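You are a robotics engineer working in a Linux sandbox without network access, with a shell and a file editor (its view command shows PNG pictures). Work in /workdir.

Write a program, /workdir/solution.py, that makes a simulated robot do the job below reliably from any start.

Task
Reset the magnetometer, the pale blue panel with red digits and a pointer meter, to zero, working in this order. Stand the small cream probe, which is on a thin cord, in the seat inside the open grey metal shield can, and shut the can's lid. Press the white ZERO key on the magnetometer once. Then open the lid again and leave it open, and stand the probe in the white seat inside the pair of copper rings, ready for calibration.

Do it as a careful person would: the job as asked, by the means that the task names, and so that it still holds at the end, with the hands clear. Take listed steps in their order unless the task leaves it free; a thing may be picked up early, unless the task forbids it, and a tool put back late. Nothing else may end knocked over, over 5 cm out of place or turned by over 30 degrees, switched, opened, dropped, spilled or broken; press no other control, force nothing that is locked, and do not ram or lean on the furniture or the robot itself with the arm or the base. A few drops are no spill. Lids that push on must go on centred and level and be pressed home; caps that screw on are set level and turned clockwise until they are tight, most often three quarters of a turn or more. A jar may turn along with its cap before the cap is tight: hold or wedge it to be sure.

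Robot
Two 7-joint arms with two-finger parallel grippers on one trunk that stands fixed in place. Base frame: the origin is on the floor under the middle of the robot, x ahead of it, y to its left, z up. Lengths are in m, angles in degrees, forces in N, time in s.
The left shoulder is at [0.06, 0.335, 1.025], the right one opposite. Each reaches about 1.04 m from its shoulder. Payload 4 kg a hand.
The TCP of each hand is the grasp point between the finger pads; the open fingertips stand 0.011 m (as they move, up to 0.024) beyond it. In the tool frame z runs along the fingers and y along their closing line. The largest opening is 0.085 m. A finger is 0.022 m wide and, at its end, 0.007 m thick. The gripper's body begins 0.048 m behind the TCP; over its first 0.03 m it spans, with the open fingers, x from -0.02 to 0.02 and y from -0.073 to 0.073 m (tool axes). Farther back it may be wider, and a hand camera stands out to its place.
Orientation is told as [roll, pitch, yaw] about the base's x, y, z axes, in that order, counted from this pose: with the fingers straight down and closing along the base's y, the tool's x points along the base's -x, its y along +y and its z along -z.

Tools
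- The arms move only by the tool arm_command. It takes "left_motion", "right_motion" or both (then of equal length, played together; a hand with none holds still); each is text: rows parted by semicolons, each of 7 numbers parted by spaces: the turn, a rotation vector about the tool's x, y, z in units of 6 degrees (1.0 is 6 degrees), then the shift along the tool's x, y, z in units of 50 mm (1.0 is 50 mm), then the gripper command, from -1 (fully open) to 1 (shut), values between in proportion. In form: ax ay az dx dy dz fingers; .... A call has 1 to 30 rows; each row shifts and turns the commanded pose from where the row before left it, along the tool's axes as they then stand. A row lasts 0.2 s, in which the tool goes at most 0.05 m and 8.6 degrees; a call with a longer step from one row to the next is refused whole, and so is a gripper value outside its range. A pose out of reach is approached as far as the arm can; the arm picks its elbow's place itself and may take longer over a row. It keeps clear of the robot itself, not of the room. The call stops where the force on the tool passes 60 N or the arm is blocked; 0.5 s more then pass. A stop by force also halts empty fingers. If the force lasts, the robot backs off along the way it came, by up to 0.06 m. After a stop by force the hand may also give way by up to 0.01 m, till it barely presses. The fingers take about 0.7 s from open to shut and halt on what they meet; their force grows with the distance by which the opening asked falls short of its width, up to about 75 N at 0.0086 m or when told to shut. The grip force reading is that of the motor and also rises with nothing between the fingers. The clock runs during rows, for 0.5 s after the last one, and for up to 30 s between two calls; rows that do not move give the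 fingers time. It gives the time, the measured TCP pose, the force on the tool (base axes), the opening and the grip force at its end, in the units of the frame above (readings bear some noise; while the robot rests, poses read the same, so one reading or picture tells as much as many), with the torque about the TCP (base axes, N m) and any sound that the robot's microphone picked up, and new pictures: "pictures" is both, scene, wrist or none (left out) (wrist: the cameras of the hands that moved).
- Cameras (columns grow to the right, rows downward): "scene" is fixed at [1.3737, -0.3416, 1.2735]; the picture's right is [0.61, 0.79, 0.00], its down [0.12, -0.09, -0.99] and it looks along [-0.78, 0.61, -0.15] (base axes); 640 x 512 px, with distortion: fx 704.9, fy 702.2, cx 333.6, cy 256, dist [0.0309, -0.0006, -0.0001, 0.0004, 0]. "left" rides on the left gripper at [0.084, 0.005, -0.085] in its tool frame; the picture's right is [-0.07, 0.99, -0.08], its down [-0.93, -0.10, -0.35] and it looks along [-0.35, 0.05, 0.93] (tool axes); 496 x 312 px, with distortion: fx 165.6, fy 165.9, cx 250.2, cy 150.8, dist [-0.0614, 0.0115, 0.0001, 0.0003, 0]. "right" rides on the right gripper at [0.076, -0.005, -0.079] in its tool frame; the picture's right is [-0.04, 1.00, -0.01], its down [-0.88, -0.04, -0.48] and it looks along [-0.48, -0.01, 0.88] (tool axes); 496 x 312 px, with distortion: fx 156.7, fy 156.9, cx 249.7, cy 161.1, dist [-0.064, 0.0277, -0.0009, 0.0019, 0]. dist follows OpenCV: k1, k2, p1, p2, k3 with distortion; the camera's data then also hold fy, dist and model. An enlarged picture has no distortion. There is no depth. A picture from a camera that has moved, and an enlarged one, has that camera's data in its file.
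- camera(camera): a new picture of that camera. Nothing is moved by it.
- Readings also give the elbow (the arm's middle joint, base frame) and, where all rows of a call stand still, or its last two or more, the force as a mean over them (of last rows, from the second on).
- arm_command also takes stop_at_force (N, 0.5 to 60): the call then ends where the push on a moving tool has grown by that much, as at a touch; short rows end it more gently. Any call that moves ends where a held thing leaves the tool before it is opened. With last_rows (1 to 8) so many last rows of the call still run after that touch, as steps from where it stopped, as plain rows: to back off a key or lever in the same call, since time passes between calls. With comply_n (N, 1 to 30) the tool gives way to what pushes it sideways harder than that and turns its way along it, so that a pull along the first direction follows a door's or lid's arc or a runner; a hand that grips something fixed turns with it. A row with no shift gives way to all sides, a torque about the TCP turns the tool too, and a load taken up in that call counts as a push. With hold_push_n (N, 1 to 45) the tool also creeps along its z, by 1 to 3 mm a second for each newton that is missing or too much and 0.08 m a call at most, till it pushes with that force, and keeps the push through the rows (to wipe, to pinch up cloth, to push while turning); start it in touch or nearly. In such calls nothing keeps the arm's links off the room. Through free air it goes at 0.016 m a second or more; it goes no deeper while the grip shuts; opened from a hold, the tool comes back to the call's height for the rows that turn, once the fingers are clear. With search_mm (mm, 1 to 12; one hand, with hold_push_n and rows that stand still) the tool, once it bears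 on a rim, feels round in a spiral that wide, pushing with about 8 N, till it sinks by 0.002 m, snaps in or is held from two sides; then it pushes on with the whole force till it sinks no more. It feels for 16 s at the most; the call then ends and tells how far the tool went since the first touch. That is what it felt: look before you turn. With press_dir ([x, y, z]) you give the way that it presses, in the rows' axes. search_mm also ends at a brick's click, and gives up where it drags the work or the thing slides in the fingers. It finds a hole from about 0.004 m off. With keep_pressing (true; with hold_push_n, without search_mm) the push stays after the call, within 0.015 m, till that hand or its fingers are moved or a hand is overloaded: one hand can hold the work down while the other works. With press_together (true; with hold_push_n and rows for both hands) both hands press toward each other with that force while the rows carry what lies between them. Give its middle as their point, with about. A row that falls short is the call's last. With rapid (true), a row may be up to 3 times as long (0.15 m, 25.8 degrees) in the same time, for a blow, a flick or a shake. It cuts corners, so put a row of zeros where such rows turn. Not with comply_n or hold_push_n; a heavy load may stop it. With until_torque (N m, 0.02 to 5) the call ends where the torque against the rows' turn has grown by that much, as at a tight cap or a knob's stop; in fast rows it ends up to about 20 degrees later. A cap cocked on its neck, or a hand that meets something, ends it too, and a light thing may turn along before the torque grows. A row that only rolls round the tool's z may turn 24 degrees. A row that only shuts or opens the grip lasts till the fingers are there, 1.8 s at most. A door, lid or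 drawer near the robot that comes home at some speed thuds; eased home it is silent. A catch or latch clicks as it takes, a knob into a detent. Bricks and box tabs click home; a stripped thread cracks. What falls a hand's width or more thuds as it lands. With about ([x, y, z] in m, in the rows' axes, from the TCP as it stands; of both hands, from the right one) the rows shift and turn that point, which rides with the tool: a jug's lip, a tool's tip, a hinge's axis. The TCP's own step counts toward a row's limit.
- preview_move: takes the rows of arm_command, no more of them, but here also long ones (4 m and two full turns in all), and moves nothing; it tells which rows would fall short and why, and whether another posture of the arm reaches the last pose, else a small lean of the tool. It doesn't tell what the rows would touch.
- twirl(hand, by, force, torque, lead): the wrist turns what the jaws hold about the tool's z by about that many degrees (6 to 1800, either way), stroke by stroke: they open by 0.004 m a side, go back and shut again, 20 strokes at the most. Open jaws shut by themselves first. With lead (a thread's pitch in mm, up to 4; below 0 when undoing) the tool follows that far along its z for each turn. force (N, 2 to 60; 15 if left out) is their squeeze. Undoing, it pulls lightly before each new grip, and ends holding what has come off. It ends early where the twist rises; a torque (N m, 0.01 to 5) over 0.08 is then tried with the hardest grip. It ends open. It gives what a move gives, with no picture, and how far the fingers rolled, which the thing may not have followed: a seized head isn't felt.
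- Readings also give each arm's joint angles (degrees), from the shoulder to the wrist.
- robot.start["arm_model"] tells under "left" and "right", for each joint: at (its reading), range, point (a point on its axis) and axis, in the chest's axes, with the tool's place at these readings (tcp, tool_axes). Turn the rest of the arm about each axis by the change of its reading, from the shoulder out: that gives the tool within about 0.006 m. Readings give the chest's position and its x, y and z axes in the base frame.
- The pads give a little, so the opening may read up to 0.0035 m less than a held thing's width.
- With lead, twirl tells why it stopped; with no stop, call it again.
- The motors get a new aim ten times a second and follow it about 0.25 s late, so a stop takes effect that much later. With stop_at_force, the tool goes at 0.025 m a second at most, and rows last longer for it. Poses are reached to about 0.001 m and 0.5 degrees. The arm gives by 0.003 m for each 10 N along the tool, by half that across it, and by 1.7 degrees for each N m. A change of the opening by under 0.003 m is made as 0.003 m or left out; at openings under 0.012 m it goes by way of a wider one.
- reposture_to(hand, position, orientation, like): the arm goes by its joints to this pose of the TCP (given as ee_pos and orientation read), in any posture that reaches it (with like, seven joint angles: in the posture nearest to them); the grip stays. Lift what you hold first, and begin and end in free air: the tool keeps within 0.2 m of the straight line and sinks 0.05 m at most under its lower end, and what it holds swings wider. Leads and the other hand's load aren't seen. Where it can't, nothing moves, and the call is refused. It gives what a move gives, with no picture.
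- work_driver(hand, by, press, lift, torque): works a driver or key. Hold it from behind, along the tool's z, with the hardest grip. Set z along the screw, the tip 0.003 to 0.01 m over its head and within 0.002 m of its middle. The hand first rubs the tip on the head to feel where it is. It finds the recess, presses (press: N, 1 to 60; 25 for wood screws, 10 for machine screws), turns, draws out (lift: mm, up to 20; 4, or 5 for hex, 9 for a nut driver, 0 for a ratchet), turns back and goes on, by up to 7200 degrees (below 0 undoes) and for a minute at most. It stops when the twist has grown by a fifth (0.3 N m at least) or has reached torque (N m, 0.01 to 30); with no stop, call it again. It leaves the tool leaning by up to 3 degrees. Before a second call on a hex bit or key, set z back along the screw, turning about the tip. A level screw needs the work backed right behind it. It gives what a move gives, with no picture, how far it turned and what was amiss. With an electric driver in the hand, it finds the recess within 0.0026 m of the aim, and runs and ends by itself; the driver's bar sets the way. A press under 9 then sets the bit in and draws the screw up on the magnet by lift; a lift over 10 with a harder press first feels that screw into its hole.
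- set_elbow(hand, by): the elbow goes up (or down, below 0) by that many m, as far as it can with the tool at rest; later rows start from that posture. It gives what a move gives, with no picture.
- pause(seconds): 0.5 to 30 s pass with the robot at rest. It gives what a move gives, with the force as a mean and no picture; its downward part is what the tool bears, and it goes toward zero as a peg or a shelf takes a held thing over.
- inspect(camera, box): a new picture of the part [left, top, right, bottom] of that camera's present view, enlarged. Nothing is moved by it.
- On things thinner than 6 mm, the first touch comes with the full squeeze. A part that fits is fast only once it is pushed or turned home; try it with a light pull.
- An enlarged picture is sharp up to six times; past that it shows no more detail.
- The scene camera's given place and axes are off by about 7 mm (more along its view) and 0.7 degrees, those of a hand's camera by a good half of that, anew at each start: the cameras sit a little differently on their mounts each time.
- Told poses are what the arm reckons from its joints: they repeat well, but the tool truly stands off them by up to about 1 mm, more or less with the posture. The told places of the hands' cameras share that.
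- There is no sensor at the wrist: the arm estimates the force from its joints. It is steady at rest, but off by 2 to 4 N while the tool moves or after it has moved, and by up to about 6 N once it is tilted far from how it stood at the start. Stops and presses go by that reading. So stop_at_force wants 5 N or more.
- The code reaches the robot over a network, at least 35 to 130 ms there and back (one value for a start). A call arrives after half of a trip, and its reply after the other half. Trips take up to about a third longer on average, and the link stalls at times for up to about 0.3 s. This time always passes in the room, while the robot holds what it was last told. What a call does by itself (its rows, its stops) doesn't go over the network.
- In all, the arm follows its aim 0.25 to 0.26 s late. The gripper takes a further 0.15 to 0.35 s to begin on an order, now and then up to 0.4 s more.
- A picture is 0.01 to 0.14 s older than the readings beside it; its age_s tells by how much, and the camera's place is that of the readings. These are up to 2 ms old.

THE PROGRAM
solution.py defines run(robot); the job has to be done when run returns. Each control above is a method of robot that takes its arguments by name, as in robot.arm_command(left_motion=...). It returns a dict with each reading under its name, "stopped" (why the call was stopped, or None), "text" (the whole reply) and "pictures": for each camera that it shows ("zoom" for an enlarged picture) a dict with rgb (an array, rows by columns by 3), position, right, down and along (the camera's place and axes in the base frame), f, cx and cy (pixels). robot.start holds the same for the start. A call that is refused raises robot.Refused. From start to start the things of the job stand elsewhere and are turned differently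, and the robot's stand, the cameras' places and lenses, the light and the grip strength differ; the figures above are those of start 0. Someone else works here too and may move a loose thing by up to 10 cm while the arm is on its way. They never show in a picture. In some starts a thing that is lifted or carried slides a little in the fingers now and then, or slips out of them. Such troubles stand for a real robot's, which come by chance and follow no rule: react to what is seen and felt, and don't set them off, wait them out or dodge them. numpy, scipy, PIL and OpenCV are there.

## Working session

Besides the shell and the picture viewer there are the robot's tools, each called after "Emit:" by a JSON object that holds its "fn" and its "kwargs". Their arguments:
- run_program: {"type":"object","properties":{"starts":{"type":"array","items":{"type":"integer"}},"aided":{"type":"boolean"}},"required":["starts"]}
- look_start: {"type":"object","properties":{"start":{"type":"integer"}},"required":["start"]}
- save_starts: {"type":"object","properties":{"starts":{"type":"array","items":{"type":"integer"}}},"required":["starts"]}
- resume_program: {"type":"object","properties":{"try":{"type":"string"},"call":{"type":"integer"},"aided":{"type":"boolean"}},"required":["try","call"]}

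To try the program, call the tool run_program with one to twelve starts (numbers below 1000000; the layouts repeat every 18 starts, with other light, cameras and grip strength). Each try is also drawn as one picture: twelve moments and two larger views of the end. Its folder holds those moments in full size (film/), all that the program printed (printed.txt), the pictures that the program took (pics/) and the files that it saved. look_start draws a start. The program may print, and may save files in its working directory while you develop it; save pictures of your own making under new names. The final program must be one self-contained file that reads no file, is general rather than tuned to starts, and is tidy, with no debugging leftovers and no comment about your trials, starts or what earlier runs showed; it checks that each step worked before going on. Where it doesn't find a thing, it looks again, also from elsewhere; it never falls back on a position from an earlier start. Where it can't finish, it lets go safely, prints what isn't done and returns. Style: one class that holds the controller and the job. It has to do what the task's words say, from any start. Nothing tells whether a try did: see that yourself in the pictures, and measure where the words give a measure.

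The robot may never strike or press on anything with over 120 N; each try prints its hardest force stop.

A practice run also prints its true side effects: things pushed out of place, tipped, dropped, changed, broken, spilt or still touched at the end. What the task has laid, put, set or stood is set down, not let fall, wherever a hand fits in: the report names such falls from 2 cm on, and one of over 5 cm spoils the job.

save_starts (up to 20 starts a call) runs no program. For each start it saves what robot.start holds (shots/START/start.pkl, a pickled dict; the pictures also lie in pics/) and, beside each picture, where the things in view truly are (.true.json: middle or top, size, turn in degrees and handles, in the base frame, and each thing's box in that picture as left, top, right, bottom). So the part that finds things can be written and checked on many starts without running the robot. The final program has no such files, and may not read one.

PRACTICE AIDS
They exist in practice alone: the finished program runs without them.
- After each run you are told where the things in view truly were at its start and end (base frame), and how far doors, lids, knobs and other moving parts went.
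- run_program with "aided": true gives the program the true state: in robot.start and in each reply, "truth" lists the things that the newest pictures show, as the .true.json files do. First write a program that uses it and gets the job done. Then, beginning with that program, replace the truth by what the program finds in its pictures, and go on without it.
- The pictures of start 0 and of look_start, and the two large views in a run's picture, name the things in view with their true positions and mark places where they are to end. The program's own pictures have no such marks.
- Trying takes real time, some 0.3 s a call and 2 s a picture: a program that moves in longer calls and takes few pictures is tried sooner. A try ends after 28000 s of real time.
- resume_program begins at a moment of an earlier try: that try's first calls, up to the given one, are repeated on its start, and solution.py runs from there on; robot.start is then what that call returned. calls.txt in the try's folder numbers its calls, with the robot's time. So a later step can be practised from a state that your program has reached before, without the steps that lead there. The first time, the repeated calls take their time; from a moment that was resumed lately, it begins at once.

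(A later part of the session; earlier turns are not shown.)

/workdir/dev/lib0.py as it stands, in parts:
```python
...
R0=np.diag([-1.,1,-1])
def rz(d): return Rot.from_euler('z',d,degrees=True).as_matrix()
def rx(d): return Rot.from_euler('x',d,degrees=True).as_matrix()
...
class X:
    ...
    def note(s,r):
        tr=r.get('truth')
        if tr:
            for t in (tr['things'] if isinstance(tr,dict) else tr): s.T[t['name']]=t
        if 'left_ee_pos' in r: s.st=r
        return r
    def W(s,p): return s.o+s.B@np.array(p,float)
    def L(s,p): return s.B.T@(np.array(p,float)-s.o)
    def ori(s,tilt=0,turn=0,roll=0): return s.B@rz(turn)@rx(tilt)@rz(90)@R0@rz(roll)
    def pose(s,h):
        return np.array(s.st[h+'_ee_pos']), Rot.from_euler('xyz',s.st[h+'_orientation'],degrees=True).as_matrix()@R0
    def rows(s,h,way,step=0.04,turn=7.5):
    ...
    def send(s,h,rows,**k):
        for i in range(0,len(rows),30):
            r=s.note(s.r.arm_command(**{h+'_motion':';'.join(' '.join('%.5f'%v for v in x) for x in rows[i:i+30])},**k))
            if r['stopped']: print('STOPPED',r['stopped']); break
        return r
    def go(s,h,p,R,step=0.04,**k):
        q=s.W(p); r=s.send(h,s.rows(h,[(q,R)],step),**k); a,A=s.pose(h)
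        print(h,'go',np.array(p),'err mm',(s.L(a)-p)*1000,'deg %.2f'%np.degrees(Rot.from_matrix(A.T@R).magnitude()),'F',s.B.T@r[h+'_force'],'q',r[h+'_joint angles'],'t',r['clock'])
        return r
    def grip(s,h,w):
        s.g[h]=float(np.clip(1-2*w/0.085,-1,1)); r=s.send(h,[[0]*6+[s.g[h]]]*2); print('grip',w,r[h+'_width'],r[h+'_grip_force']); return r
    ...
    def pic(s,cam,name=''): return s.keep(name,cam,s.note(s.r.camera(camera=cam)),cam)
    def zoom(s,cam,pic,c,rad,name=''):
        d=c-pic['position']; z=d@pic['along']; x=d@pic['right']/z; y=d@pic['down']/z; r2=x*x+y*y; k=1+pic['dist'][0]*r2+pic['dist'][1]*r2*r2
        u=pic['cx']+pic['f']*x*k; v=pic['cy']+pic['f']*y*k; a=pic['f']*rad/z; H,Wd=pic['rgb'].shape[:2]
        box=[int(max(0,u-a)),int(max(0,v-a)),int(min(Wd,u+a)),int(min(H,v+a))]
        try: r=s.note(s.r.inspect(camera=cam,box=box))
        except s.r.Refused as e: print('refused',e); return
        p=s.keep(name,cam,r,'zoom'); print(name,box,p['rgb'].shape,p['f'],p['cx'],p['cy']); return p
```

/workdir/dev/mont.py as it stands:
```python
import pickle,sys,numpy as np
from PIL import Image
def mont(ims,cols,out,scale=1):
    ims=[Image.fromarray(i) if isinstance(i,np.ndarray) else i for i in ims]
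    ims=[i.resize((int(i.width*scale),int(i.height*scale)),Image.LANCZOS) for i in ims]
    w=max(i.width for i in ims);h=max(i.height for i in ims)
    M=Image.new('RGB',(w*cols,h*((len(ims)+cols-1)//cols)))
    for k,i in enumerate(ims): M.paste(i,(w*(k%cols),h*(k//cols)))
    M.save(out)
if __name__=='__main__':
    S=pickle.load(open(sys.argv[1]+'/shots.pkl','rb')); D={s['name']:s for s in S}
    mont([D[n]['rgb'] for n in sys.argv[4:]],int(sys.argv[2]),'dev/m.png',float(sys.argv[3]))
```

View /workdir/dev/m2.png

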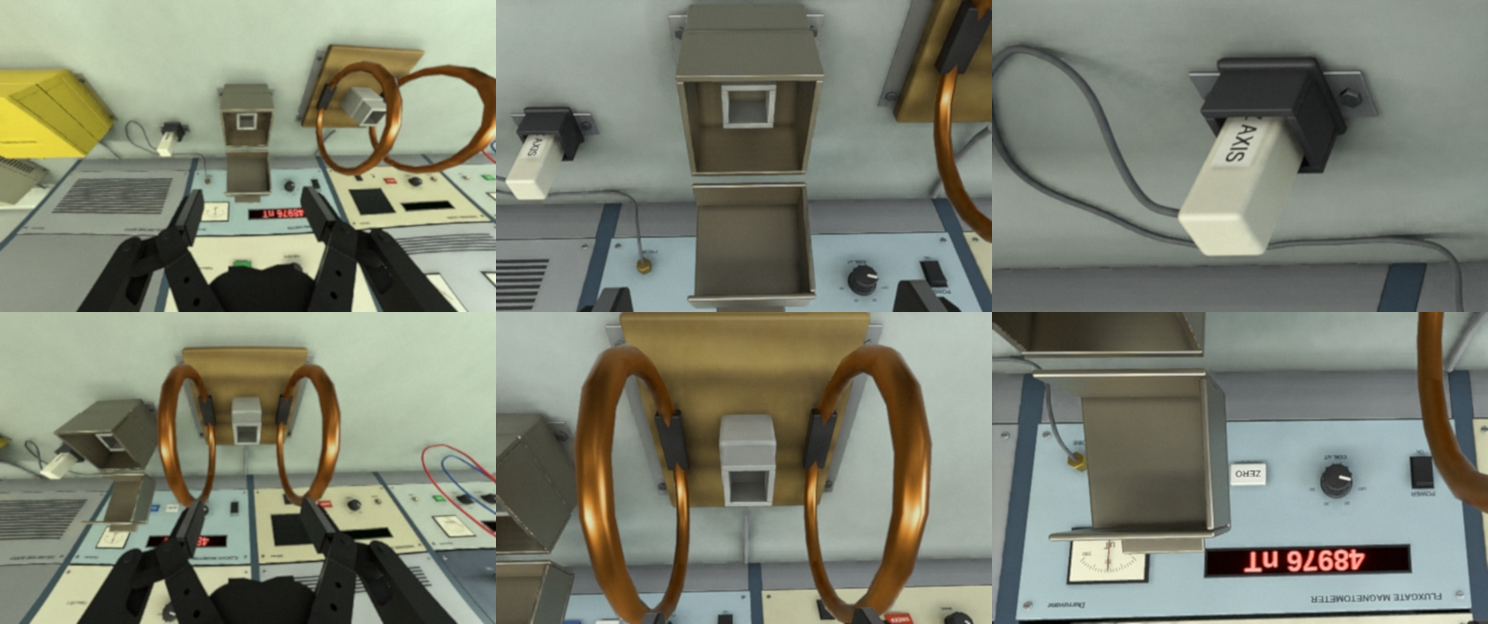

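View /workdir/dev/m.png

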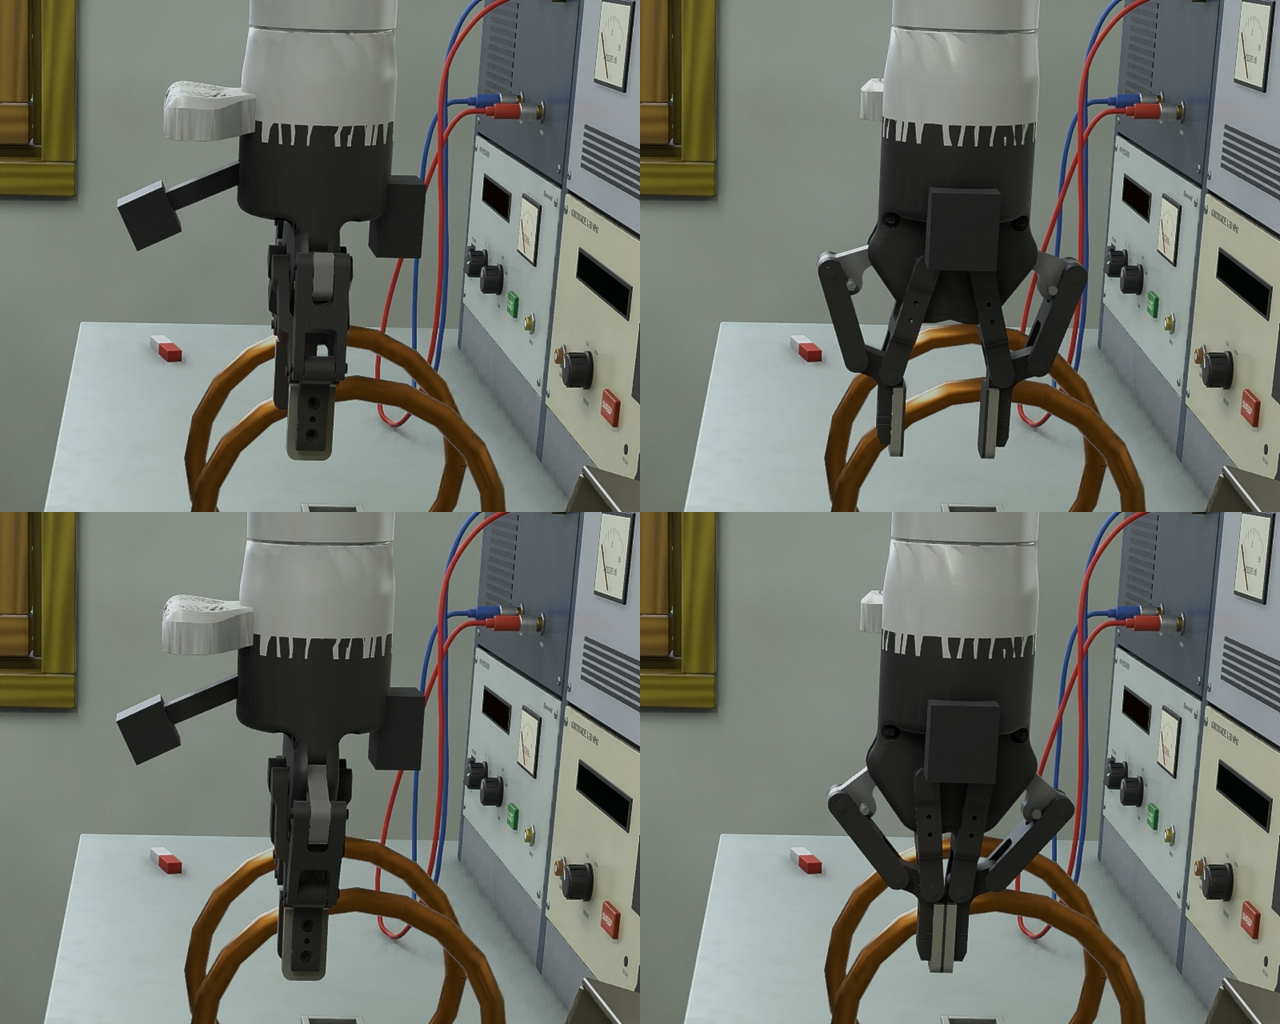

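```bash
cd /workdir; cat > dev/ba.py <<'E'
import pickle,numpy as np
from scipy.optimize import least_squares
from scipy.spatial.transform import Rotation as Rot
np.set_printoptions(precision=4,suppress=True,linewidth=200)
S={s['name']:s for s in pickle.load(open('runs/002_start1/shots.pkl','rb'))}
o=np.array([.5196,.5147,.894]);B=Rot.from_euler('z',-42,degrees=True).as_matrix()
P=dict(a=.046,top=.06,tab=-.048,l0=0.,l1=.05,tu=.02,tl=.02,tw=.046,sa=.02,sh=.03,pa=.022,ru=.06,rr=.097,rw=.07,bu=.09,bv=.075,bw=-.03,ha=.02,hw=-.012,ku=.014,kw=.01)
names=list(P)
def lid(p):
    return np.array([0,.052,.062])+Rot.from_euler('x',-106,degrees=True).apply(np.array(p)-[0,.052,0])
def obs(d):
    g=type('g',(),d);a=g.a;C=np.array([-.26,-.03,0]);Q=np.array([.21,.08,0]);K=np.array([-.045,.215,.07])
    return [('s_can',[a,-a,g.top],137,285),('s_can',[a,a,g.top],344,289),('s_can',[-a,-a,g.top],116,205),('s_can',[-a,a,g.top],305,209),
    ('s_can',[a,-a,g.tab],124,484),('s_can',[a,a,g.tab],326,487),('s_can',[a,-a,0],130,399),('s_can',[a,a,0],334,402),
    ('s_can',lid([-a,a,g.l0]),314,197),('s_can',lid([a,a,g.l0]),355,282),('s_can',lid([-a,-a,g.l0]),382,31),('s_can',lid([a,-a,g.l0]),436,101),('s_can',lid([a,a,g.l1]),447,306),('s_can',lid([a,-a,g.l1]),527,121),
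    ('s_can',lid([-g.tu,-a-g.tl,g.tw]),487,40),('s_can',lid([g.tu,-a-g.tl,g.tw]),527,80),
    ('a_can',[a,-a,g.top],676-496,77),('a_can',[-a,-a,g.top],824-496,77),('a_can',[a,a,g.top],692-496,175),('a_can',[-a,a,g.top],807-496,175),
    ('a_can',[g.sa,-g.sa,g.sh],721-496,85),('a_can',[-g.sa,-g.sa,g.sh],776-496,85),('a_can',[g.sa,g.sa,g.sh],724-496,128),('a_can',[-g.sa,g.sa,g.sh],773-496,128),
    ('a_can',lid([a,a,g.l0]),692-496,183),('a_can',lid([-a,a,g.l0]),807-496,184),('a_can',lid([a,-a,g.l0]),687-496,302),('a_can',lid([-a,-a,g.l0]),815-496,300),
    ('s_coil',C+[g.sa,-g.sa,.025+g.sh],902-640,247),('s_coil',C+[g.sa,g.sa,.025+g.sh],990-640,249),('s_coil',C+[-g.sa,-g.sa,.025+g.sh],896-640,220),('s_coil',C+[-g.sa,g.sa,.025+g.sh],980-640,222),
    ('s_coil',C+[g.pa,-g.pa,.025],888-640,307),('s_coil',C+[g.pa,g.pa,.025],993-640,309),('s_coil',C+[g.pa,-g.pa,g.bw],888-640,405),
    ('s_coil',C+[g.ru,0,g.rw+g.rr],965-640,46),('s_coil',C+[g.ru,-g.rr,g.rw],741-640,255),('s_coil',C+[g.ru,g.rr,g.rw],1178-640,262),('s_coil',C+[-g.ru,-g.rr,g.rw],736-640,160),('s_coil',C+[-g.ru,g.rr,g.rw],1121-640,168),
    ('s_coil',C+[-g.bu,-g.bv,g.bw],736-640,319),('s_coil',C+[-g.bu,g.bv,g.bw],1095-640,326),('s_coil',C+[g.bu,-g.bv,g.bw],741-640,473),
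    ('b_coil',C+[g.sa,-g.sa,.025+g.sh],720-496,466-312),('b_coil',C+[-g.sa,-g.sa,.025+g.sh],775-496,466-312),('b_coil',C+[g.sa,g.sa,.025+g.sh],723-496,507-312),('b_coil',C+[-g.sa,g.sa,.025+g.sh],772-496,507-312),
    ('b_coil',C+[g.bu,-g.bv,g.bw],619-496,320-312),('b_coil',C+[-g.bu,-g.bv,g.bw],871-496,319-312),
    ('s_probe',Q+[.014,-.014,.048],268,660-512),('s_probe',Q+[.014,.014,.048],372,660-512),('s_probe',Q+[-.014,-.014,.048],240,606-512),('s_probe',Q+[-.014,.014,.048],340,608-512),
    ('s_probe',Q+[g.ha,-g.ha,g.hw],219,873-512),('s_probe',Q+[g.ha,g.ha,g.hw],383,876-512),('s_probe',Q+[-g.ha,-g.ha,g.hw],180,777-512),
    ('a_probe',Q+[.014,-.014,.048],1177-992,215),('a_probe',Q+[-.014,-.014,.048],1248-992,216),('a_probe',Q+[-.014,.014,.048],1264-992,256),('a_probe',Q+[.014,.014,.048],1198-992,255),
    ('s_key',K+[-g.ku,0,g.kw],945-640,740-512),('s_key',K+[g.ku,0,g.kw],980-640,773-512),('s_key',K+[g.ku,0,-g.kw],972-640,825-512),('s_key',K+[-g.ku,0,-g.kw],938-640,788-512),
    ('c_key',K+[-g.ku,0,g.kw],1267-992,485-312),('c_key',K+[g.ku,0,g.kw],1231-992,486-312),('c_key',K+[g.ku,0,-g.kw],1230-992,463-312),('c_key',K+[-g.ku,0,-g.kw],1266-992,462-312),
    ('c_key',lid([-g.tu,-a-g.tl,g.tw]),1205-992,551-312),('c_key',lid([g.tu,-a-g.tl,g.tw]),1121-992,551-312),
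    ]
def cam(s,e):
    A=np.array([s['right'],s['down'],s['along']]).T
    return s['position']+A@e[:3], A@Rot.from_rotvec(e[3:]).as_matrix()
def res(x):
    d=dict(zip(names,x));out=[]
    for n,p,u,v in obs(d):
        s=S[n];c,A=cam(s,x[-12:-6] if s['cam']=='scene' else x[-6:]);q=A.T@(o+B@np.array(p)-c)
        out+=[(s['cx']+s['f']*q[0]/q[2]-u)*q[2]/s['f']*1000,(s['cy']+s['f']*q[1]/q[2]-v)*q[2]/s['f']*1000]
    return np.r_[out,x[-12:]/[.007,.007,.01,.012,.012,.012,.004,.004,.004,.007,.007,.007]]
r=least_squares(res,np.r_[list(P.values()),np.zeros(12)],x_scale=.01)
print({n:round(float(v),4) for n,v in zip(names,r.x)},r.x[-12:]);print(np.round(r.fun,1))
# gripper silhouette
def back(n,pts,axis,val=0):
    s=S[n];c,A=cam(s,r.x[-12:-6]);p,R=s['tool']['left']
    for u,v in pts:
        d=R.T@A@[(u-s['cx'])/s['f'],(v-s['cy'])/s['f'],1];c2=R.T@(c-p);print(n,(u,v),c2+d*(val-c2[axis])/d[axis])
back('g_40_90',[(250,457),(264,457),(237,440),(237,387)],0,-0.011)
back('g_40_90',[(207,368),(178,262),(190,252),(448,265),(415,365),(228,245),(397,245)],0,-0.015)
back('g_0_90',[(290,460),(313,460),(277,445),(327,445),(277,392),(246,370),(187,285),(435,292),(365,370)],0,-0.012)
back('g_85_0',[(117,207),(135,251),(181,231),(163,181),(384,258),(422,258),(426,178),(163,135),(165,95),(240,200),(390,200)],1,-0.0)
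E
python3 dev/ba.py
```

```text
{'a': 0.0493, 'top': 0.0598, 'tab': -0.0472, 'l0': 0.0018, 'l1': 0.0474, 'tu': 0.0309, 'tl': 0.0145, 'tw': 0.0465, 'sa': 0.0217, 'sh': 0.0299, 'pa': 0.0251, 'ru': 0.0737, 'rr': 0.1022, 'rw': 0.0688, 'bu': 0.0984, 'bv': 0.0979, 'bw': -0.0301, 'ha': 0.0213, 'hw': -0.0118, 'ku': 0.0183, 'kw': 0.0116} [ 0.0004 -0.0019  0.0038 -0.0017  0.0104 -0.0117 -0.0012 -0.0025 -0.004  -0.0052 -0.0035 -0.0106]
[-0.5  0.7  0.   0.7 -0.4  0.1 -1.  -0.2 -0.1 -0.3 -1.   0.2 -0.5 -0.2 -0.7  0.2 -0.3  2.3  0.3  0.3  0.7 -0.5 -0.5 -2.8 -0.8  1.1  0.3  0.7 -0.  -0.2 -0.6  0.1  0.   0.2 -0.4 -0.3 -0.   1.5 -1.6
  0.6 -0.1  1.   0.4  0.7 -0.6  1.   0.3  0.7  0.2  1.  -1.7 -0.7 -0.4 -1.  -0.2 -0.8 -0.4  0.6 -0.4  0.4 -0.9 -0.1 -0.4 -0.3  1.9  0.2  0.3  0.1 -0.5  2.4  2.3  0.4 -0.5 -0.3 -0.9  0.1 -0.2  0.3
  0.5 -0.3  1.3 -0.5 -1.2 -0.8  1.8 -1.9  0.7 -0.3  0.1 -0.7  1.1 -0.4 -0.7 -0.9  0.2 -2.2  0.3 -1.1  0.   0.2  1.2  0.8 -0.6 -0.8  0.6 -0.8  0.7  0.   0.3  0.1 -0.1 -0.  -1.1  0.4 -3.3 -0.3  1.3
  0.1  3.   0.9  0.5 -1.5  0.  -0.7 -0.2  0.2  0.1  0.4 -0.4 -0.4 -0.6 -1.   1.   0.4  0.9  1.1  0.8 -0.4  0.7  0.5  0.1 -0.3  0.4 -0.1  0.9 -1.  -0.3 -0.6 -1.  -0.7 -0.5 -1.5]
g_40_90 (250, 457) [-0.011  -0.026   0.0215]
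g_40_90 (264, 457) [-0.011  -0.0189  0.0213]
g_40_90 (237, 440) [-0.011  -0.033   0.0126]
g_40_90 (237, 387) [-0.011  -0.0341 -0.0153]
g_40_90 (207, 368) [-0.015  -0.0497 -0.0258]
g_40_90 (178, 262) [-0.015  -0.0657 -0.0789]
g_40_90 (190, 252) [-0.015  -0.0599 -0.0839]
g_40_90 (448, 265) [-0.015   0.0666 -0.0803]
g_40_90 (415, 365) [-0.015   0.0541 -0.0297]
g_40_90 (228, 245) [-0.015  -0.0415 -0.0878]
g_40_90 (397, 245) [-0.015   0.041  -0.0896]
g_0_90 (290, 460) [-0.012  -0.0054  0.0221]
g_0_90 (313, 460) [-0.012   0.0063  0.0218]
g_0_90 (277, 445) [-0.012  -0.0124  0.0142]
g_0_90 (327, 445) [-0.012   0.013   0.0136]
g_0_90 (277, 392) [-0.012  -0.0137 -0.0136]
g_0_90 (246, 370) [-0.012  -0.0298 -0.0246]
g_0_90 (187, 285) [-0.012  -0.0606 -0.0671]
g_0_90 (435, 292) [-0.012   0.0618 -0.0664]
g_0_90 (365, 370) [-0.012   0.0298 -0.026 ]
g_85_0 (117, 207) [ 0.0953  0.     -0.1028]
g_85_0 (135, 251) [ 0.086   0.     -0.0811]
g_85_0 (181, 231) [ 0.0633  0.     -0.0916]
g_85_0 (163, 181) [ 0.0728  0.     -0.116 ]
g_85_0 (384, 258) [-0.0381  0.     -0.0801]
g_85_0 (422, 258) [-0.057   0.     -0.0805]
g_85_0 (426, 178) [-0.0562  0.     -0.12  ]
g_85_0 (163, 135) [ 0.0733  0.     -0.1383]
g_85_0 (165, 95) [ 0.0728  0.     -0.1574]
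g_85_0 (240, 200) [ 0.0346  0.     -0.1075]
g_85_0 (390, 200) [-0.0392  0.     -0.1089]
```

```bash
cd /workdir; cat > dev/aid1.py <<'E'
def tip(w): return 0.024-0.0572+np.sqrt(0.0572**2-(w/2-0.006)**2)
def run(robot):
    x=X(robot); x.s0={h:x.pose(h) for h in('left','right')}
    SH={'left':np.array([.06,.335,1.025]),'right':np.array([.06,-.335,1.025])}
    O=lambda t,turn=0:x.ori(t,turn,180)
    def tcp(p,R,a): return np.array(p)-x.B.T@R[:,2]*a
    def reach(h,p,R): return np.linalg.norm(x.W(p)-R[:,2]*0.309-SH[h])
    cur=[None]
    def use(poses):
        c={h:max(reach(h,p,R) for p,R in poses) for h in SH}; print(c)
        h=cur[0] if cur[0] and c[cur[0]]<0.70 else min(c,key=c.get)
        if h!=cur[0]:
            if cur[0]:
                k=cur[0]; x.go(k,x.L(SH[k]+[.36,0,.17]),rz(180)@R0)
            p,R=x.pose(h); q7=x.st[h+'_joint angles'][6]
            if abs(q7)>100:
                sg=-np.sign(q7)*(1 if h=='left' else -1)
                x.go(h,x.L(p),R@rz(120*sg))
            cur[0]=h
        return h
    def st(n=''):
        r=x.note(robot.camera(camera='scene')); t=x.T['fluxgate probe']; print(n,'PROBE',x.L(t['centre']),t['yaw']-x.yaw,t['tilt'],'LID',x.T['shield can lid']['now'])
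    def snap(n,c,rad=.13):
        p=x.pic('scene',n+'S'); x.zoom('scene',p,x.W(c),rad,n); x.pic(cur[0],n+'H'); t=x.T['fluxgate probe']; print(n,'PROBE',x.L(t['centre']),t['yaw']-x.yaw,t['tilt'],'LID',x.T['shield can lid']['now'])
    def carry(a,b,tilt,top,n):
        R=O(tilt); A=tcp(np.add(a,[0,0,.076]),R,.01); Bp=tcp(np.add(b,[0,0,.076]),R,.01)
        h=use([(A,R),(Bp,R),([A[0],A[1],top],R),([Bp[0],Bp[1],top],R)])
        x.g[h]=1-2*.05/.085
        x.go(h,[A[0],A[1]-.05,.22],R); x.go(h,A+[0,0,.05],R); x.go(h,A,R,step=.015)
        x.grip(h,0.022); snap(n+'grip',A)
        x.go(h,[A[0],A[1],top],R,step=.02); x.go(h,[Bp[0],Bp[1],top],R,step=.02); x.go(h,Bp+[0,0,.04],R,step=.02); snap(n+'above',Bp)
        x.go(h,Bp-[0,0,.004],R,step=.005,stop_at_force=6); x.grip(h,.038); snap(n+'in',Bp)
        x.go(h,[Bp[0],Bp[1],.22],R,step=.02)
    def lidpose(a,tilt):
        R=O(tilt); g=np.array([0,.052,.062])+rx(-a)@[0,-.101-.015,.046]
        return tcp(g,R,tip(.06)-.008),R
    def swing(a0,a1,n):
        tl=lambda a:65-15*a/115
        h=use([lidpose(a,tl(a)) for a in(a0,a1)])
        p,R=lidpose(a0,tl(a0)); x.g[h]=1-2*.075/.085
        out=lambda a:rx(-a)@[0,-.035,0]
        x.go(h,[0,p[1]-.04,.24],R); x.go(h,p+out(a0),R); x.go(h,p,R,step=.01); x.grip(h,.057); snap(n+'0',p)
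        for b0,b1 in((a0,(a0+a1)/2),((a0+a1)/2,a1)):
            way=[lidpose(a,tl(a)) for a in np.linspace(b0,b1,12)[1:]]
            r=x.send(h,x.rows(h,[(x.W(p),R) for p,R in way])); print('swing',x.B.T@r[h+'_force'],r[h+'_width'],[l for l in r['text'].split('\n') if 'sound' in l]); st()
        p,R=way[-1]; snap(n+'1',p); x.grip(h,.075); x.go(h,p+out(a1),R,step=.02); x.go(h,[0,p[1]-.04,.24],R); st()
    carry([.21,.08,-.042],[0,0,0],40,.17,'A')
    swing(x.T['shield can lid']['now'],0,'B')
    h=cur[0]; d=np.array([-.045,.215,.07])-x.L(SH[h]); turn=np.clip(np.degrees(np.arctan2(-d[0],d[1])),-15,15)
    R=O(52,turn); K=tcp([-.045,.215,.07],R,.024)-x.B.T@R[:,0]*.008
    h=use([(K,R)]); x.g[h]=1
    x.go(h,K+[0,-.06,.12],R); x.go(h,K+[0,-.012,0],R,step=.02); snap('C0',K)
    r=x.go(h,K+[0,.008,0],R,step=.002,stop_at_force=7); print(r['text'][:100],r['text'][-300:]); snap('C1',K)
    x.go(h,K+[0,-.02,0],R); x.go(h,K+[0,-.1,.15],R); snap('C2',K)
    swing(0,110,'D')
    carry([0,0,0],[-.26,-.03,.025],30,.27,'E')
    snap('F',[-.1,0,.05],.3)
E
cat dev/lib0.py dev/aid1.py > solution.py
```

```text
(no output)
```

Emit:
{"fn": "run_program", "kwargs": {"starts": [1], "aided": true}}

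```text
start 1: the program ran to its end; ended at 99 s after 92 calls; force stops 0; side effects: none; picture: runs/003_start1/film.png
truly, at the start (base frame, m): fluxgate probe middle [0.729, 0.433, 0.897], turned -42.0 degrees; shield can seat top [0.52, 0.515, 0.894], turned -42.0 degrees; shield can lid middle [0.581, 0.594, 0.999], turned to 106.0 degrees (shut 0.0, open 115.0); magnetometer zero key middle [0.632, 0.706, 0.964], slid to -0.0 (shut 0.0, open 0.002); calibration coil seat top [0.307, 0.667, 0.919], turned -42.0 degrees; radiation counter volts dial middle [0.582, 0.74, 1.185], turned to -75.0 degrees (shut -75.0, open 75.0); radiation counter power switch middle [0.504, 0.818, 1.175], turned to -7.0 degrees (shut -7.0, open 7.0); radiation counter count key middle [0.676, 0.666, 1.175], slid to -0.0 (shut 0.0, open 0.002)
truly, at the end (base frame, m): fluxgate probe middle [0.304, 0.668, 0.964], turned -42.0 degrees; shield can seat top [0.52, 0.515, 0.894], turned -42.0 degrees; shield can lid middle [0.582, 0.595, 0.997], turned to 108.0 degrees (shut 0.0, open 115.0); magnetometer zero key middle [0.632, 0.706, 0.964], slid to -0.0 (shut 0.0, open 0.002); calibration coil seat top [0.307, 0.667, 0.919], turned -42.0 degrees; probe cord middle [0.504, 0.567, 0.99]; radiation counter power switch middle [0.504, 0.818, 1.175], turned to -7.0 degrees (shut -7.0, open 7.0); magnetometer power switch middle [0.497, 0.825, 0.964], turned to 7.0 degrees (shut -7.0, open 7.0); radiation counter volts dial middle [0.582, 0.74, 1.185], turned to -75.0 degrees (shut -75.0, open 75.0); magnetometer coil dial middle [0.56, 0.76, 0.974], turned to -75.0 degrees (shut -75.0, open 75.0); ionosonde power switch middle [0.378, 0.933, 0.942], turned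 to -7.0 degrees (shut -7.0, open 7.0); ionosonde sweep key middle [0.299, 1.008, 0.964], slid to -0.0 (shut 0.0, open 0.002); radiation counter count key middle [0.676, 0.666, 1.175], slid to -0.0 (shut 0.0, open 0.002); magnetometer scale key middle [0.676, 0.666, 0.964], slid to -0.0 (shut 0.0, open 0.002); ionosonde drive dial middle [0.23, 1.059, 0.974], turned to -35.0 degrees (shut -35.0, open 35.0)
truly, parts that move: shield can lid turns from 0 (shut) to 115 (open) degrees: 106 at the start, -0 to 108.7 on the way, 108 at the end; magnetometer zero key slides from 0 (shut) to 2 (open) mm: -0 at the start, -0 to 2 on the way, -0 at the end; radiation counter volts dial turns from -75 (shut) to 75 (open) degrees: -75 at the start, -75 to -75 on the way, -75 at the end; radiation counter power switch turns from -7 (shut) to 7 (open) degrees: -7 at the start, -7 to -7 on the way, -7 at the end; radiation counter count key slides from 0 (shut) to 2 (open) mm: -0 at the start, -0 to -0 on the way, -0 at the end; magnetometer scale key slides from 0 (shut) to 2 (open) mm: -0 at the start, -0 to -0 on the way, -0 at the end; lead castle lid turns from 0 (shut) to 105 (open) degrees: -0 at the start, -0 to -0 on the way, -0 at the end; magnetometer coil dial turns from -75 (shut) to 75 (open) degrees: -75 at the start, -75 to -75 on the way, -75 at the end
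 LID 108.6
D1 [430, 153, 610, 332] (512, 640, 3) 1752.6 -273.0 275.7
D1 PROBE [-0.0027  0.0012  0.045 ] -1.0 0 LID 108.7
grip 0.075 0.0748 0.1
left go [0.     0.1386 0.195 ] err mm [-0.7337  3.4552 -2.7584] deg 0.84 F [-0.7061  0.037   1.3   ] q [-44.4, 22.3, -38.6, 98.5, 73.9, 40.7, -85.5] t 71.2
left go [0.     0.0866 0.24  ] err mm [ 0.2302 -0.4919  0.8   ] deg 0.24 F [-0.2152 -1.4049  1.3   ] q [-45.8, 13.4, -42.4, 99.9, 63.1, 44.7, -77.8] t 72.1
 PROBE [-0.0027  0.0012  0.045 ] -1.0 0 LID 108.0
{'left': np.float64(0.5415404763573621), 'right': np.float64(0.9815866396271558)}
left go [ 0.    -0.055  0.22 ] err mm [-0.0728  0.2258 -0.5   ] deg 0.10 F [0.0074 0.1412 0.6   ] q [-51.4, 4.3, -49.0, 98.9, 28.3, 58.9, -55.5] t 73.5
left go [ 0.     -0.005   0.1347] err mm [-0.3069 -0.1966  0.9397] deg 0.10 F [ 1.0629  0.0151 -1.4   ] q [-48.5, 16.0, -47.2, 104.8, 43.6, 49.2, -68.3] t 75.4
left go [ 0.     -0.005   0.0847] err mm [ 0.0274  0.7772 -0.1603] deg 0.10 F [ 1.4869 -1.3525 -1.    ] q [-44.8, 20.0, -43.8, 110.5, 52.7, 43.5, -78.6] t 76.7
grip 0.022 0.0304 21.2
Egrip [337, 204, 512, 379] (512, 640, 3) 1789.4 -8.9 133.3
Egrip PROBE [-0.0019  0.0018  0.045 ] 0.0 1 LID 108.0
left go [ 0.    -0.005  0.27 ] err mm [-0.017  -0.0701 -1.1   ] deg 0.20 F [-0.5353  0.5945 -1.4   ] q [-52.9, 10.8, -51.5, 84.8, 31.2, 68.5, -51.1] t 86.0
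left go [-0.26  -0.035  0.27 ] err mm [-0.4828 -0.4621 -0.2   ] deg 0.10 F [-1.6355  1.2186 -2.4   ] q [-81.7, -7.7, -19.9, 98.9, -10.7, 59.5, 16.3] t 89.4
left go [-0.26   -0.035   0.1497] err mm [0.565  0.6159 0.7397] deg 0.40 F [-1.2859 -0.2158  0.3   ] q [-78.8, -3.5, -19.8, 118.4, -11.3, 35.5, 18.1] t 92.1
Eabove [319, 157, 457, 295] (512, 640, 3) 2267.3 37.9 342.9
Eabove PROBE [-0.2612 -0.0285  0.111 ] 0.0 1 LID 108.0
STOPPED stopped in row 9 (left hand): the force on the tool changed by as much as was asked; the commanded pose now lies on the row's line, as far along as the tool got
left go [-0.26   -0.035   0.1057] err mm [-0.2154  0.586   3.7397] deg 0.22 F [-1.3531  1.2038  0.5   ] q [-77.5, 0.1, -19.8, 123.6, -10.2, 27.0, 17.5] t 95.1
grip 0.038 0.0384 0.0
Ein [319, 157, 457, 295] (512, 640, 3) 2267.3 37.9 342.9
Ein PROBE [-0.2627 -0.0298  0.07  ] 0.0 0 LID 108.0
left go [-0.26  -0.035  0.22 ] err mm [ 0.2382 -0.2166 -1.3   ] deg 0.20 F [ 1.271  -0.0666  1.1   ] q [-76.8, -6.8, -16.7, 107.8, -10.1, 49.5, 16.3] t 98.9
F [237, 108, 597, 468] (512, 640, 3) 874.9 173.9 201.6
F PROBE [-0.2627 -0.0298  0.07  ] 0.0 0 LID 108.0
```

```bash
cd /workdir; grep -v "(512" runs/003_start1/printed.txt | cut -c1-125 | head -62; python3 dev/mont.py runs/003_start1 4 0.75 Agrip Ain B0 B1 C1 F AgripH AaboveH B0H C0H C2H EaboveH
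```

```text
{'left': np.float64(0.6012735728525177), 'right': np.float64(0.8590392457457638)}
left go [-0.1075 -0.1903  0.2904] err mm [ 0.0669 -0.0743  0.1   ] deg 0.34 F [-2.1702 -0.8776 -2.3   ] q [-30.3, -4.4, -4.8,
left go [0.21   0.0236 0.22  ] err mm [-0.9648  1.6119  0.    ] deg 0.40 F [-2.1628 -0.7363 -1.4   ] q [1.1, 28.7, -14.7, 70.
left go [0.21   0.0736 0.0917] err mm [ 0.7191 -0.0439 -0.2604] deg 0.32 F [-1.7468  0.4456  1.5   ] q [-1.2, 37.5, -11.3, 79
left go [0.21   0.0736 0.0417] err mm [ 2.9861 -0.0211  6.9396] deg 1.11 F [1.3303 1.0632 8.1   ] q [0.3, 39.9, -8.3, 83.3, 5
grip 0.022 0.0304 19.3
Agrip PROBE [0.2097 0.0807 0.003 ] -1.0 0 LID 106.0
left go [0.21   0.0736 0.17  ] err mm [-1.4887  1.0631 -5.1   ] deg 0.25 F [-1.1224  0.2004 -0.7   ] q [-2.7, 34.1, -14.0, 71
left go [ 0.     -0.0064  0.17  ] err mm [ 0.4295 -0.9315  0.5   ] deg 0.47 F [ 0.0888  1.6947 -1.6   ] q [-14.9, 6.3, -10.4,
left go [ 0.     -0.0064  0.1237] err mm [ 0.4517 -0.5078 -0.2604] deg 0.13 F [ 1.0854 -0.9066 -1.1   ] q [-13.0, 9.9, -8.4, 
Aabove PROBE [-0.002   0.0004  0.08  ] 0.0 1 LID 106.0
STOPPED stopped in row 9 (left hand): the force on the tool changed by as much as was asked; the commanded pose now lies on t
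left go [ 0.     -0.0064  0.0797] err mm [0.0946 0.7854 9.2396] deg 0.10 F [0.6019 0.6765 0.9   ] q [-13.4, 13.4, -8.9, 119.9
grip 0.038 0.038 0.2
Ain PROBE [-0.0027  0.0012  0.045 ] 0.0 0 LID 106.0
left go [ 0.     -0.0064  0.22  ] err mm [-0.0611 -0.835  -0.4   ] deg 0.10 F [-0.2303 -0.342   1.3   ] q [-18.0, 3.5, -12.9,
{'left': np.float64(0.4518459455528314), 'right': np.float64(0.8792158897411178)}
left go [0.     0.0798 0.24  ] err mm [0.7815 0.5844 0.    ] deg 0.36 F [ 0.4314 -1.2263  1.3   ] q [-17.8, 9.3, -8.5, 101.5,
left go [-0.      0.1295  0.2012] err mm [-0.2626 -0.0801  0.8069] deg 0.40 F [ 0.1116 -0.5723  1.1   ] q [-19.0, 16.1, -5.1,
left go [-0.      0.1198  0.1675] err mm [ 0.3566 -0.2367 -0.849 ] deg 0.44 F [0.4829 1.1076 0.6   ] q [-14.9, 17.6, -1.4, 10
grip 0.057 0.06 19.3
B0 PROBE [-0.0027  0.0012  0.045 ] -1.0 0 LID 106.1
swing [2.2593 1.2269 2.    ] 0.06 []
 PROBE [-0.0027  0.0012  0.045 ] -1.0 0 LID 48.8
swing [ 4.047  17.7731 19.4   ] 0.06 []
 PROBE [-0.0027  0.0012  0.045 ] -1.0 0 LID -0.0
B1 PROBE [-0.0027  0.0012  0.045 ] -1.0 0 LID -0.0
grip 0.075 0.0748 0.0
left go [-0.     -0.1087  0.1125] err mm [-0.1925 -9.1407 -9.8311] deg 1.79 F [ 1.0706 -1.189   0.3   ] q [13.8, 16.8, -18.2,
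left go [ 0.     -0.1137  0.24  ] err mm [-0.1937  1.2408 -1.2   ] deg 0.53 F [-1.457  0.572  0.   ] q [10.0, -4.5, -16.8, 12
 PROBE [-0.0027  0.0012  0.045 ] -1.0 0 LID 0.0
{'left': np.float64(0.4339326672928748), 'right': np.float64(0.9679255850408673)}
left go [-0.0512  0.132   0.1985] err mm [ 0.474  -0.2082  1.6282] deg 0.33 F [-0.6315 -1.2414 -0.1   ] q [-48.3, 12.3, -20.4
left go [-0.0512  0.18    0.0785] err mm [-0.9713 -0.1249 -0.4718] deg 0.38 F [-2.0811 -0.5282  1.5   ] q [-17.4, 28.3, 22.2,
C0 PROBE [-0.0027  0.0012  0.045 ] -1.0 0 LID 0.0
STOPPED stopped in row 11 (left hand): the force on the tool changed by as much as was asked; the commanded pose now lies on 
left go [-0.0512  0.2     0.0785] err mm [-0.3795 -7.4813 -0.0718] deg 0.33 F [-1.3818 -3.3972  1.9   ] q [-20.3, 29.1, 18.8,
clock: 51.1
left_ee_pos: [0.6097, 0.6919, 0.9724]
left_orientation: [-0.2, 51.7, -147.1]
left_force: , -330.0]
chest position: [0.0001, 0.0, 1.0247]
chest axes: [[1.0, 0.0, 0.0001], [0.0, 1.0, 0.0001], [-0.0001, -0.0001, 1.0]]
heard: click
stopped in row 11 (left hand): the force on the tool changed by as much as was asked; the commanded pose now lies on the row'
C1 PROBE [-0.0027  0.0012  0.045 ] -1.0 0 LID 0.0
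left go [-0.0512  0.172   0.0785] err mm [0.4798 0.4351 0.2282] deg 0.24 F [-0.5498 -1.0333  3.5   ] q [-16.3, 27.5, 22.6, 11
left go [-0.0512  0.092   0.2285] err mm [-0.8327 -0.0045 -1.0718] deg 0.34 F [0.5276 0.6096 0.9   ] q [-54.7, 5.8, -27.9, 10
C2 PROBE [-0.0027  0.0012  0.045 ] -1.0 0 LID 0.0
{'left': np.float64(0.45628181870655554), 'right': np.float64(0.8863165427957787)}
left go [ 0.     -0.1137  0.24  ] err mm [-0.5801  0.6238 -0.2   ] deg 0.55 F [-0.9883 -1.2936  1.9   ] q [-19.2, -5.6, -42.9
left go [-0.     -0.1087  0.1125] err mm [ 0.0656 -0.1616 -0.0311] deg 0.50 F [0.7879 0.1711 1.2   ] q [-9.1, 22.8, -46.6, 14
left go [-0.     -0.0737  0.1125] err mm [ 0.6823 -0.4273 -0.0311] deg 0.26 F [ 0.4909 -1.4419  1.7   ] q [-15.8, 22.5, -44.2
grip 0.057 0.06 19.0
D0 PROBE [-0.0027  0.0012  0.045 ] -1.0 0 LID -0.0
swing [-2.0071  0.8841 -8.4   ] 0.06 []
 PROBE [-0.0027  0.0012  0.045 ] -1.0 0 LID 56.8
swing [-0.9122 -9.2988 -9.7   ] 0.06 []
 PROBE [-0.0027  0.0012  0.045 ] -1.0 0 LID 108.6
D1 PROBE [-0.0027  0.0012  0.045 ] -1.0 0 LID 108.7
grip 0.075 0.0748 0.1
left go [0.     0.1386 0.195 ] err mm [-0.7337  3.4552 -2.7584] deg 0.84 F [-0.7061  0.037   1.3   ] q [-44.4, 22.3, -38.6, 9
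```

View /workdir/dev/m.png

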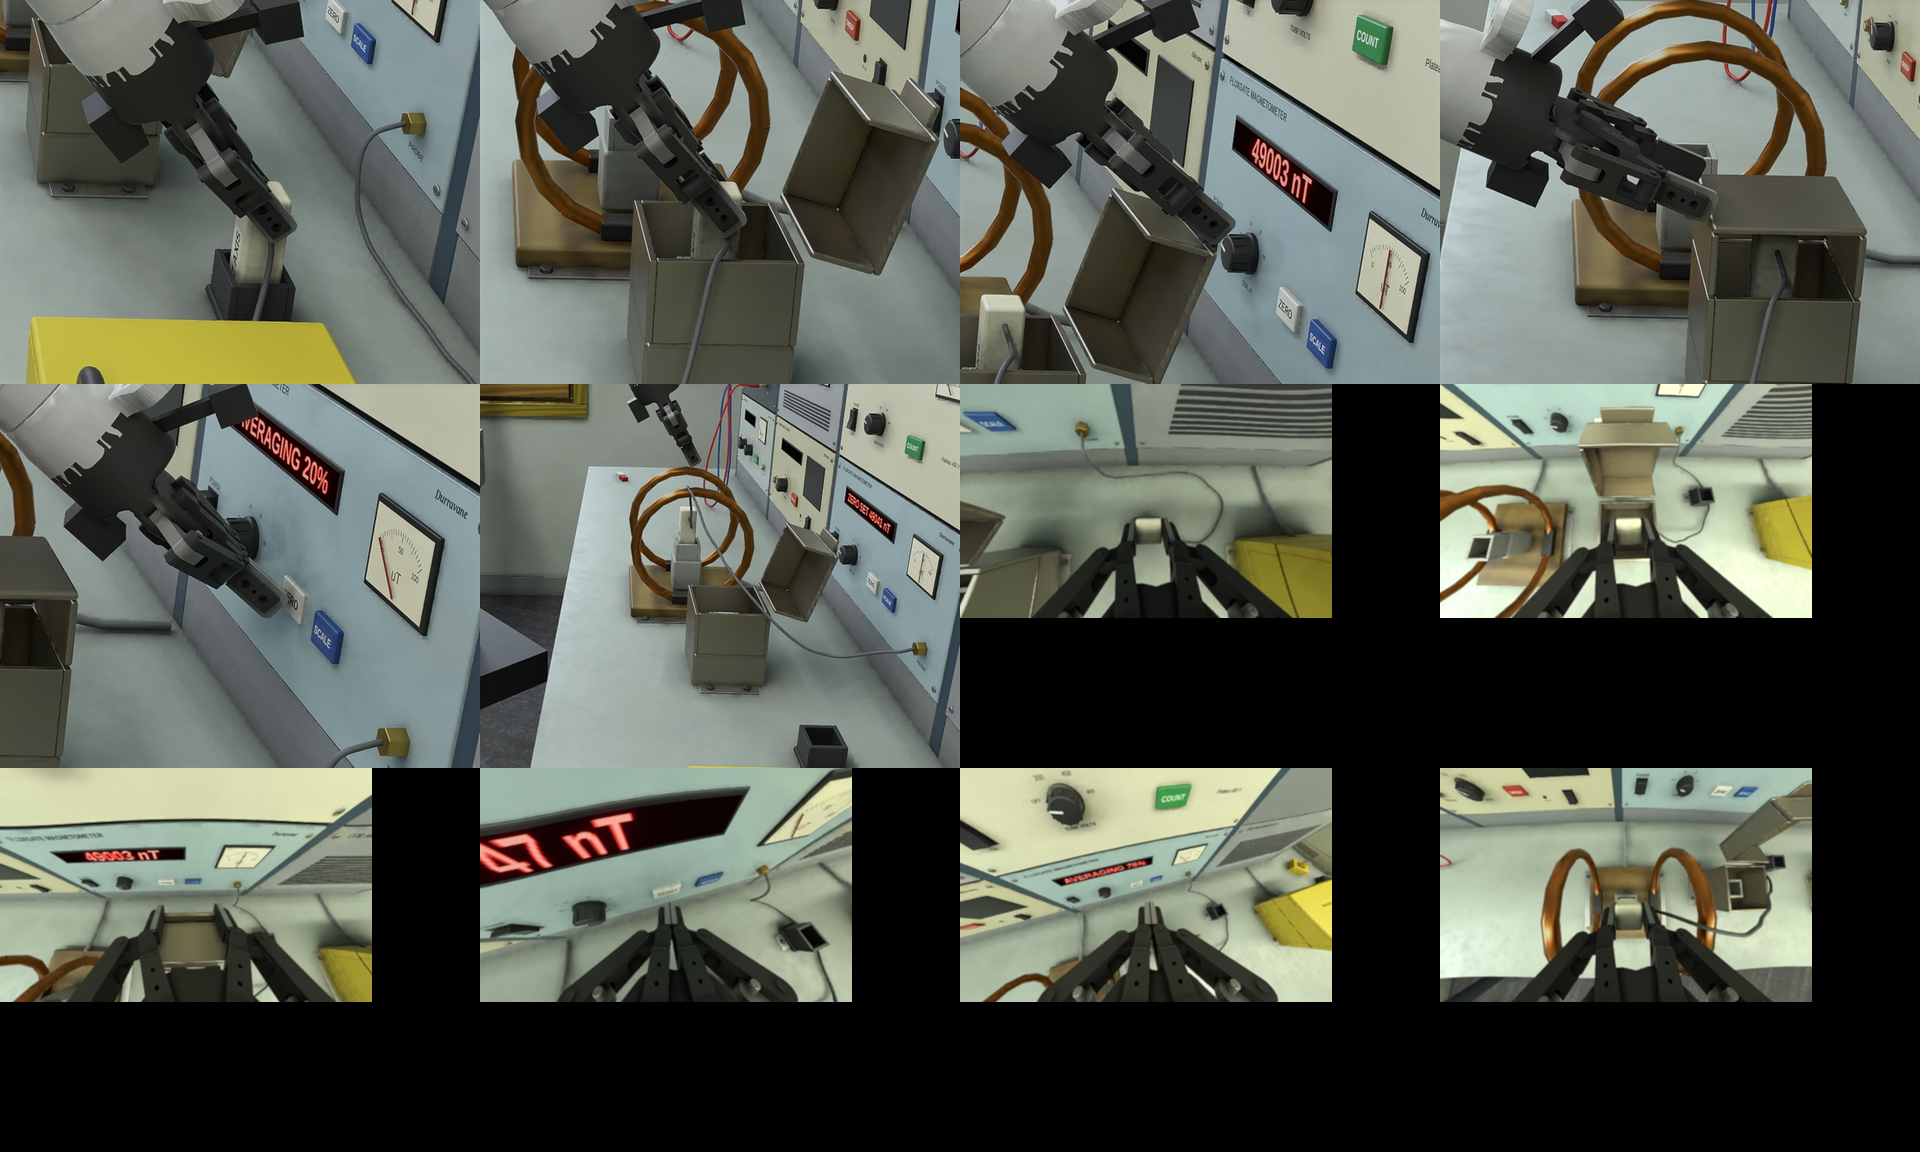

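```bash
cd /workdir; python3 - <<'E'
s=open('dev/aid1.py').read()
a=s.index("    def carry(");b=s.index("    def lidpose")
s=s[:a]+'''    def rel(n):
        h=cur[0];p,R=x.pose(h);t=x.T['fluxgate probe'];print('REL',n,x.st['clock'],np.round(1000*x.B.T@(t['centre']-p)),x.L(t['centre']),t['yaw']-x.yaw,t['tilt'],x.st[h+'_width'],x.st[h+'_grip_force'],np.round(x.B.T@x.st[h+'_force'],1),[l for l in x.st['text'].split('\\n') if 'heard' in l],x.st['stopped'])
    def carry(a,b,tilt,top,n):
        R=O(tilt); A=tcp(np.add(a,[0,0,.078]),R,.0275); Bp=tcp(np.add(b,[0,0,.078]),R,.0275); top+=A[2]-a[2]
        h=use([(A,R),(Bp,R),([A[0],A[1],top],R),([Bp[0],Bp[1],top],R)])
        x.g[h]=1-2*.045/.085; z=x.B.T@R[:,2]
        x.go(h,[A[0],A[1]-.08,.22],R); x.go(h,A-z*.04,R); x.go(h,A,R,step=.015); rel('open')
        x.grip(h,0.018); snap(n+'grip',A,.07); rel('grip')
        x.go(h,[A[0],A[1],top],R,step=.02); rel('up'); x.go(h,[Bp[0],Bp[1],top],R,step=.02); rel('over'); x.go(h,Bp+[0,0,.04],R,step=.02); rel('above')
        x.go(h,Bp-[0,0,.004],R,step=.005,stop_at_force=6); rel('in'); x.grip(h,.04); rel('let')
        x.go(h,Bp-z*.03,R); x.go(h,[Bp[0],Bp[1]-.03,.22],R,step=.02); snap(n+'in',Bp);
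    carry([.21,.08,-.042],[0,0,0],45,.075,'A')
    carry([0,0,0],[-.26,-.03,.025],45,.185,'E')
'''
open('dev/aid2.py','w').write(s)
E
cat dev/lib0.py dev/aid2.py > solution.py
```

```text
(no output)
```

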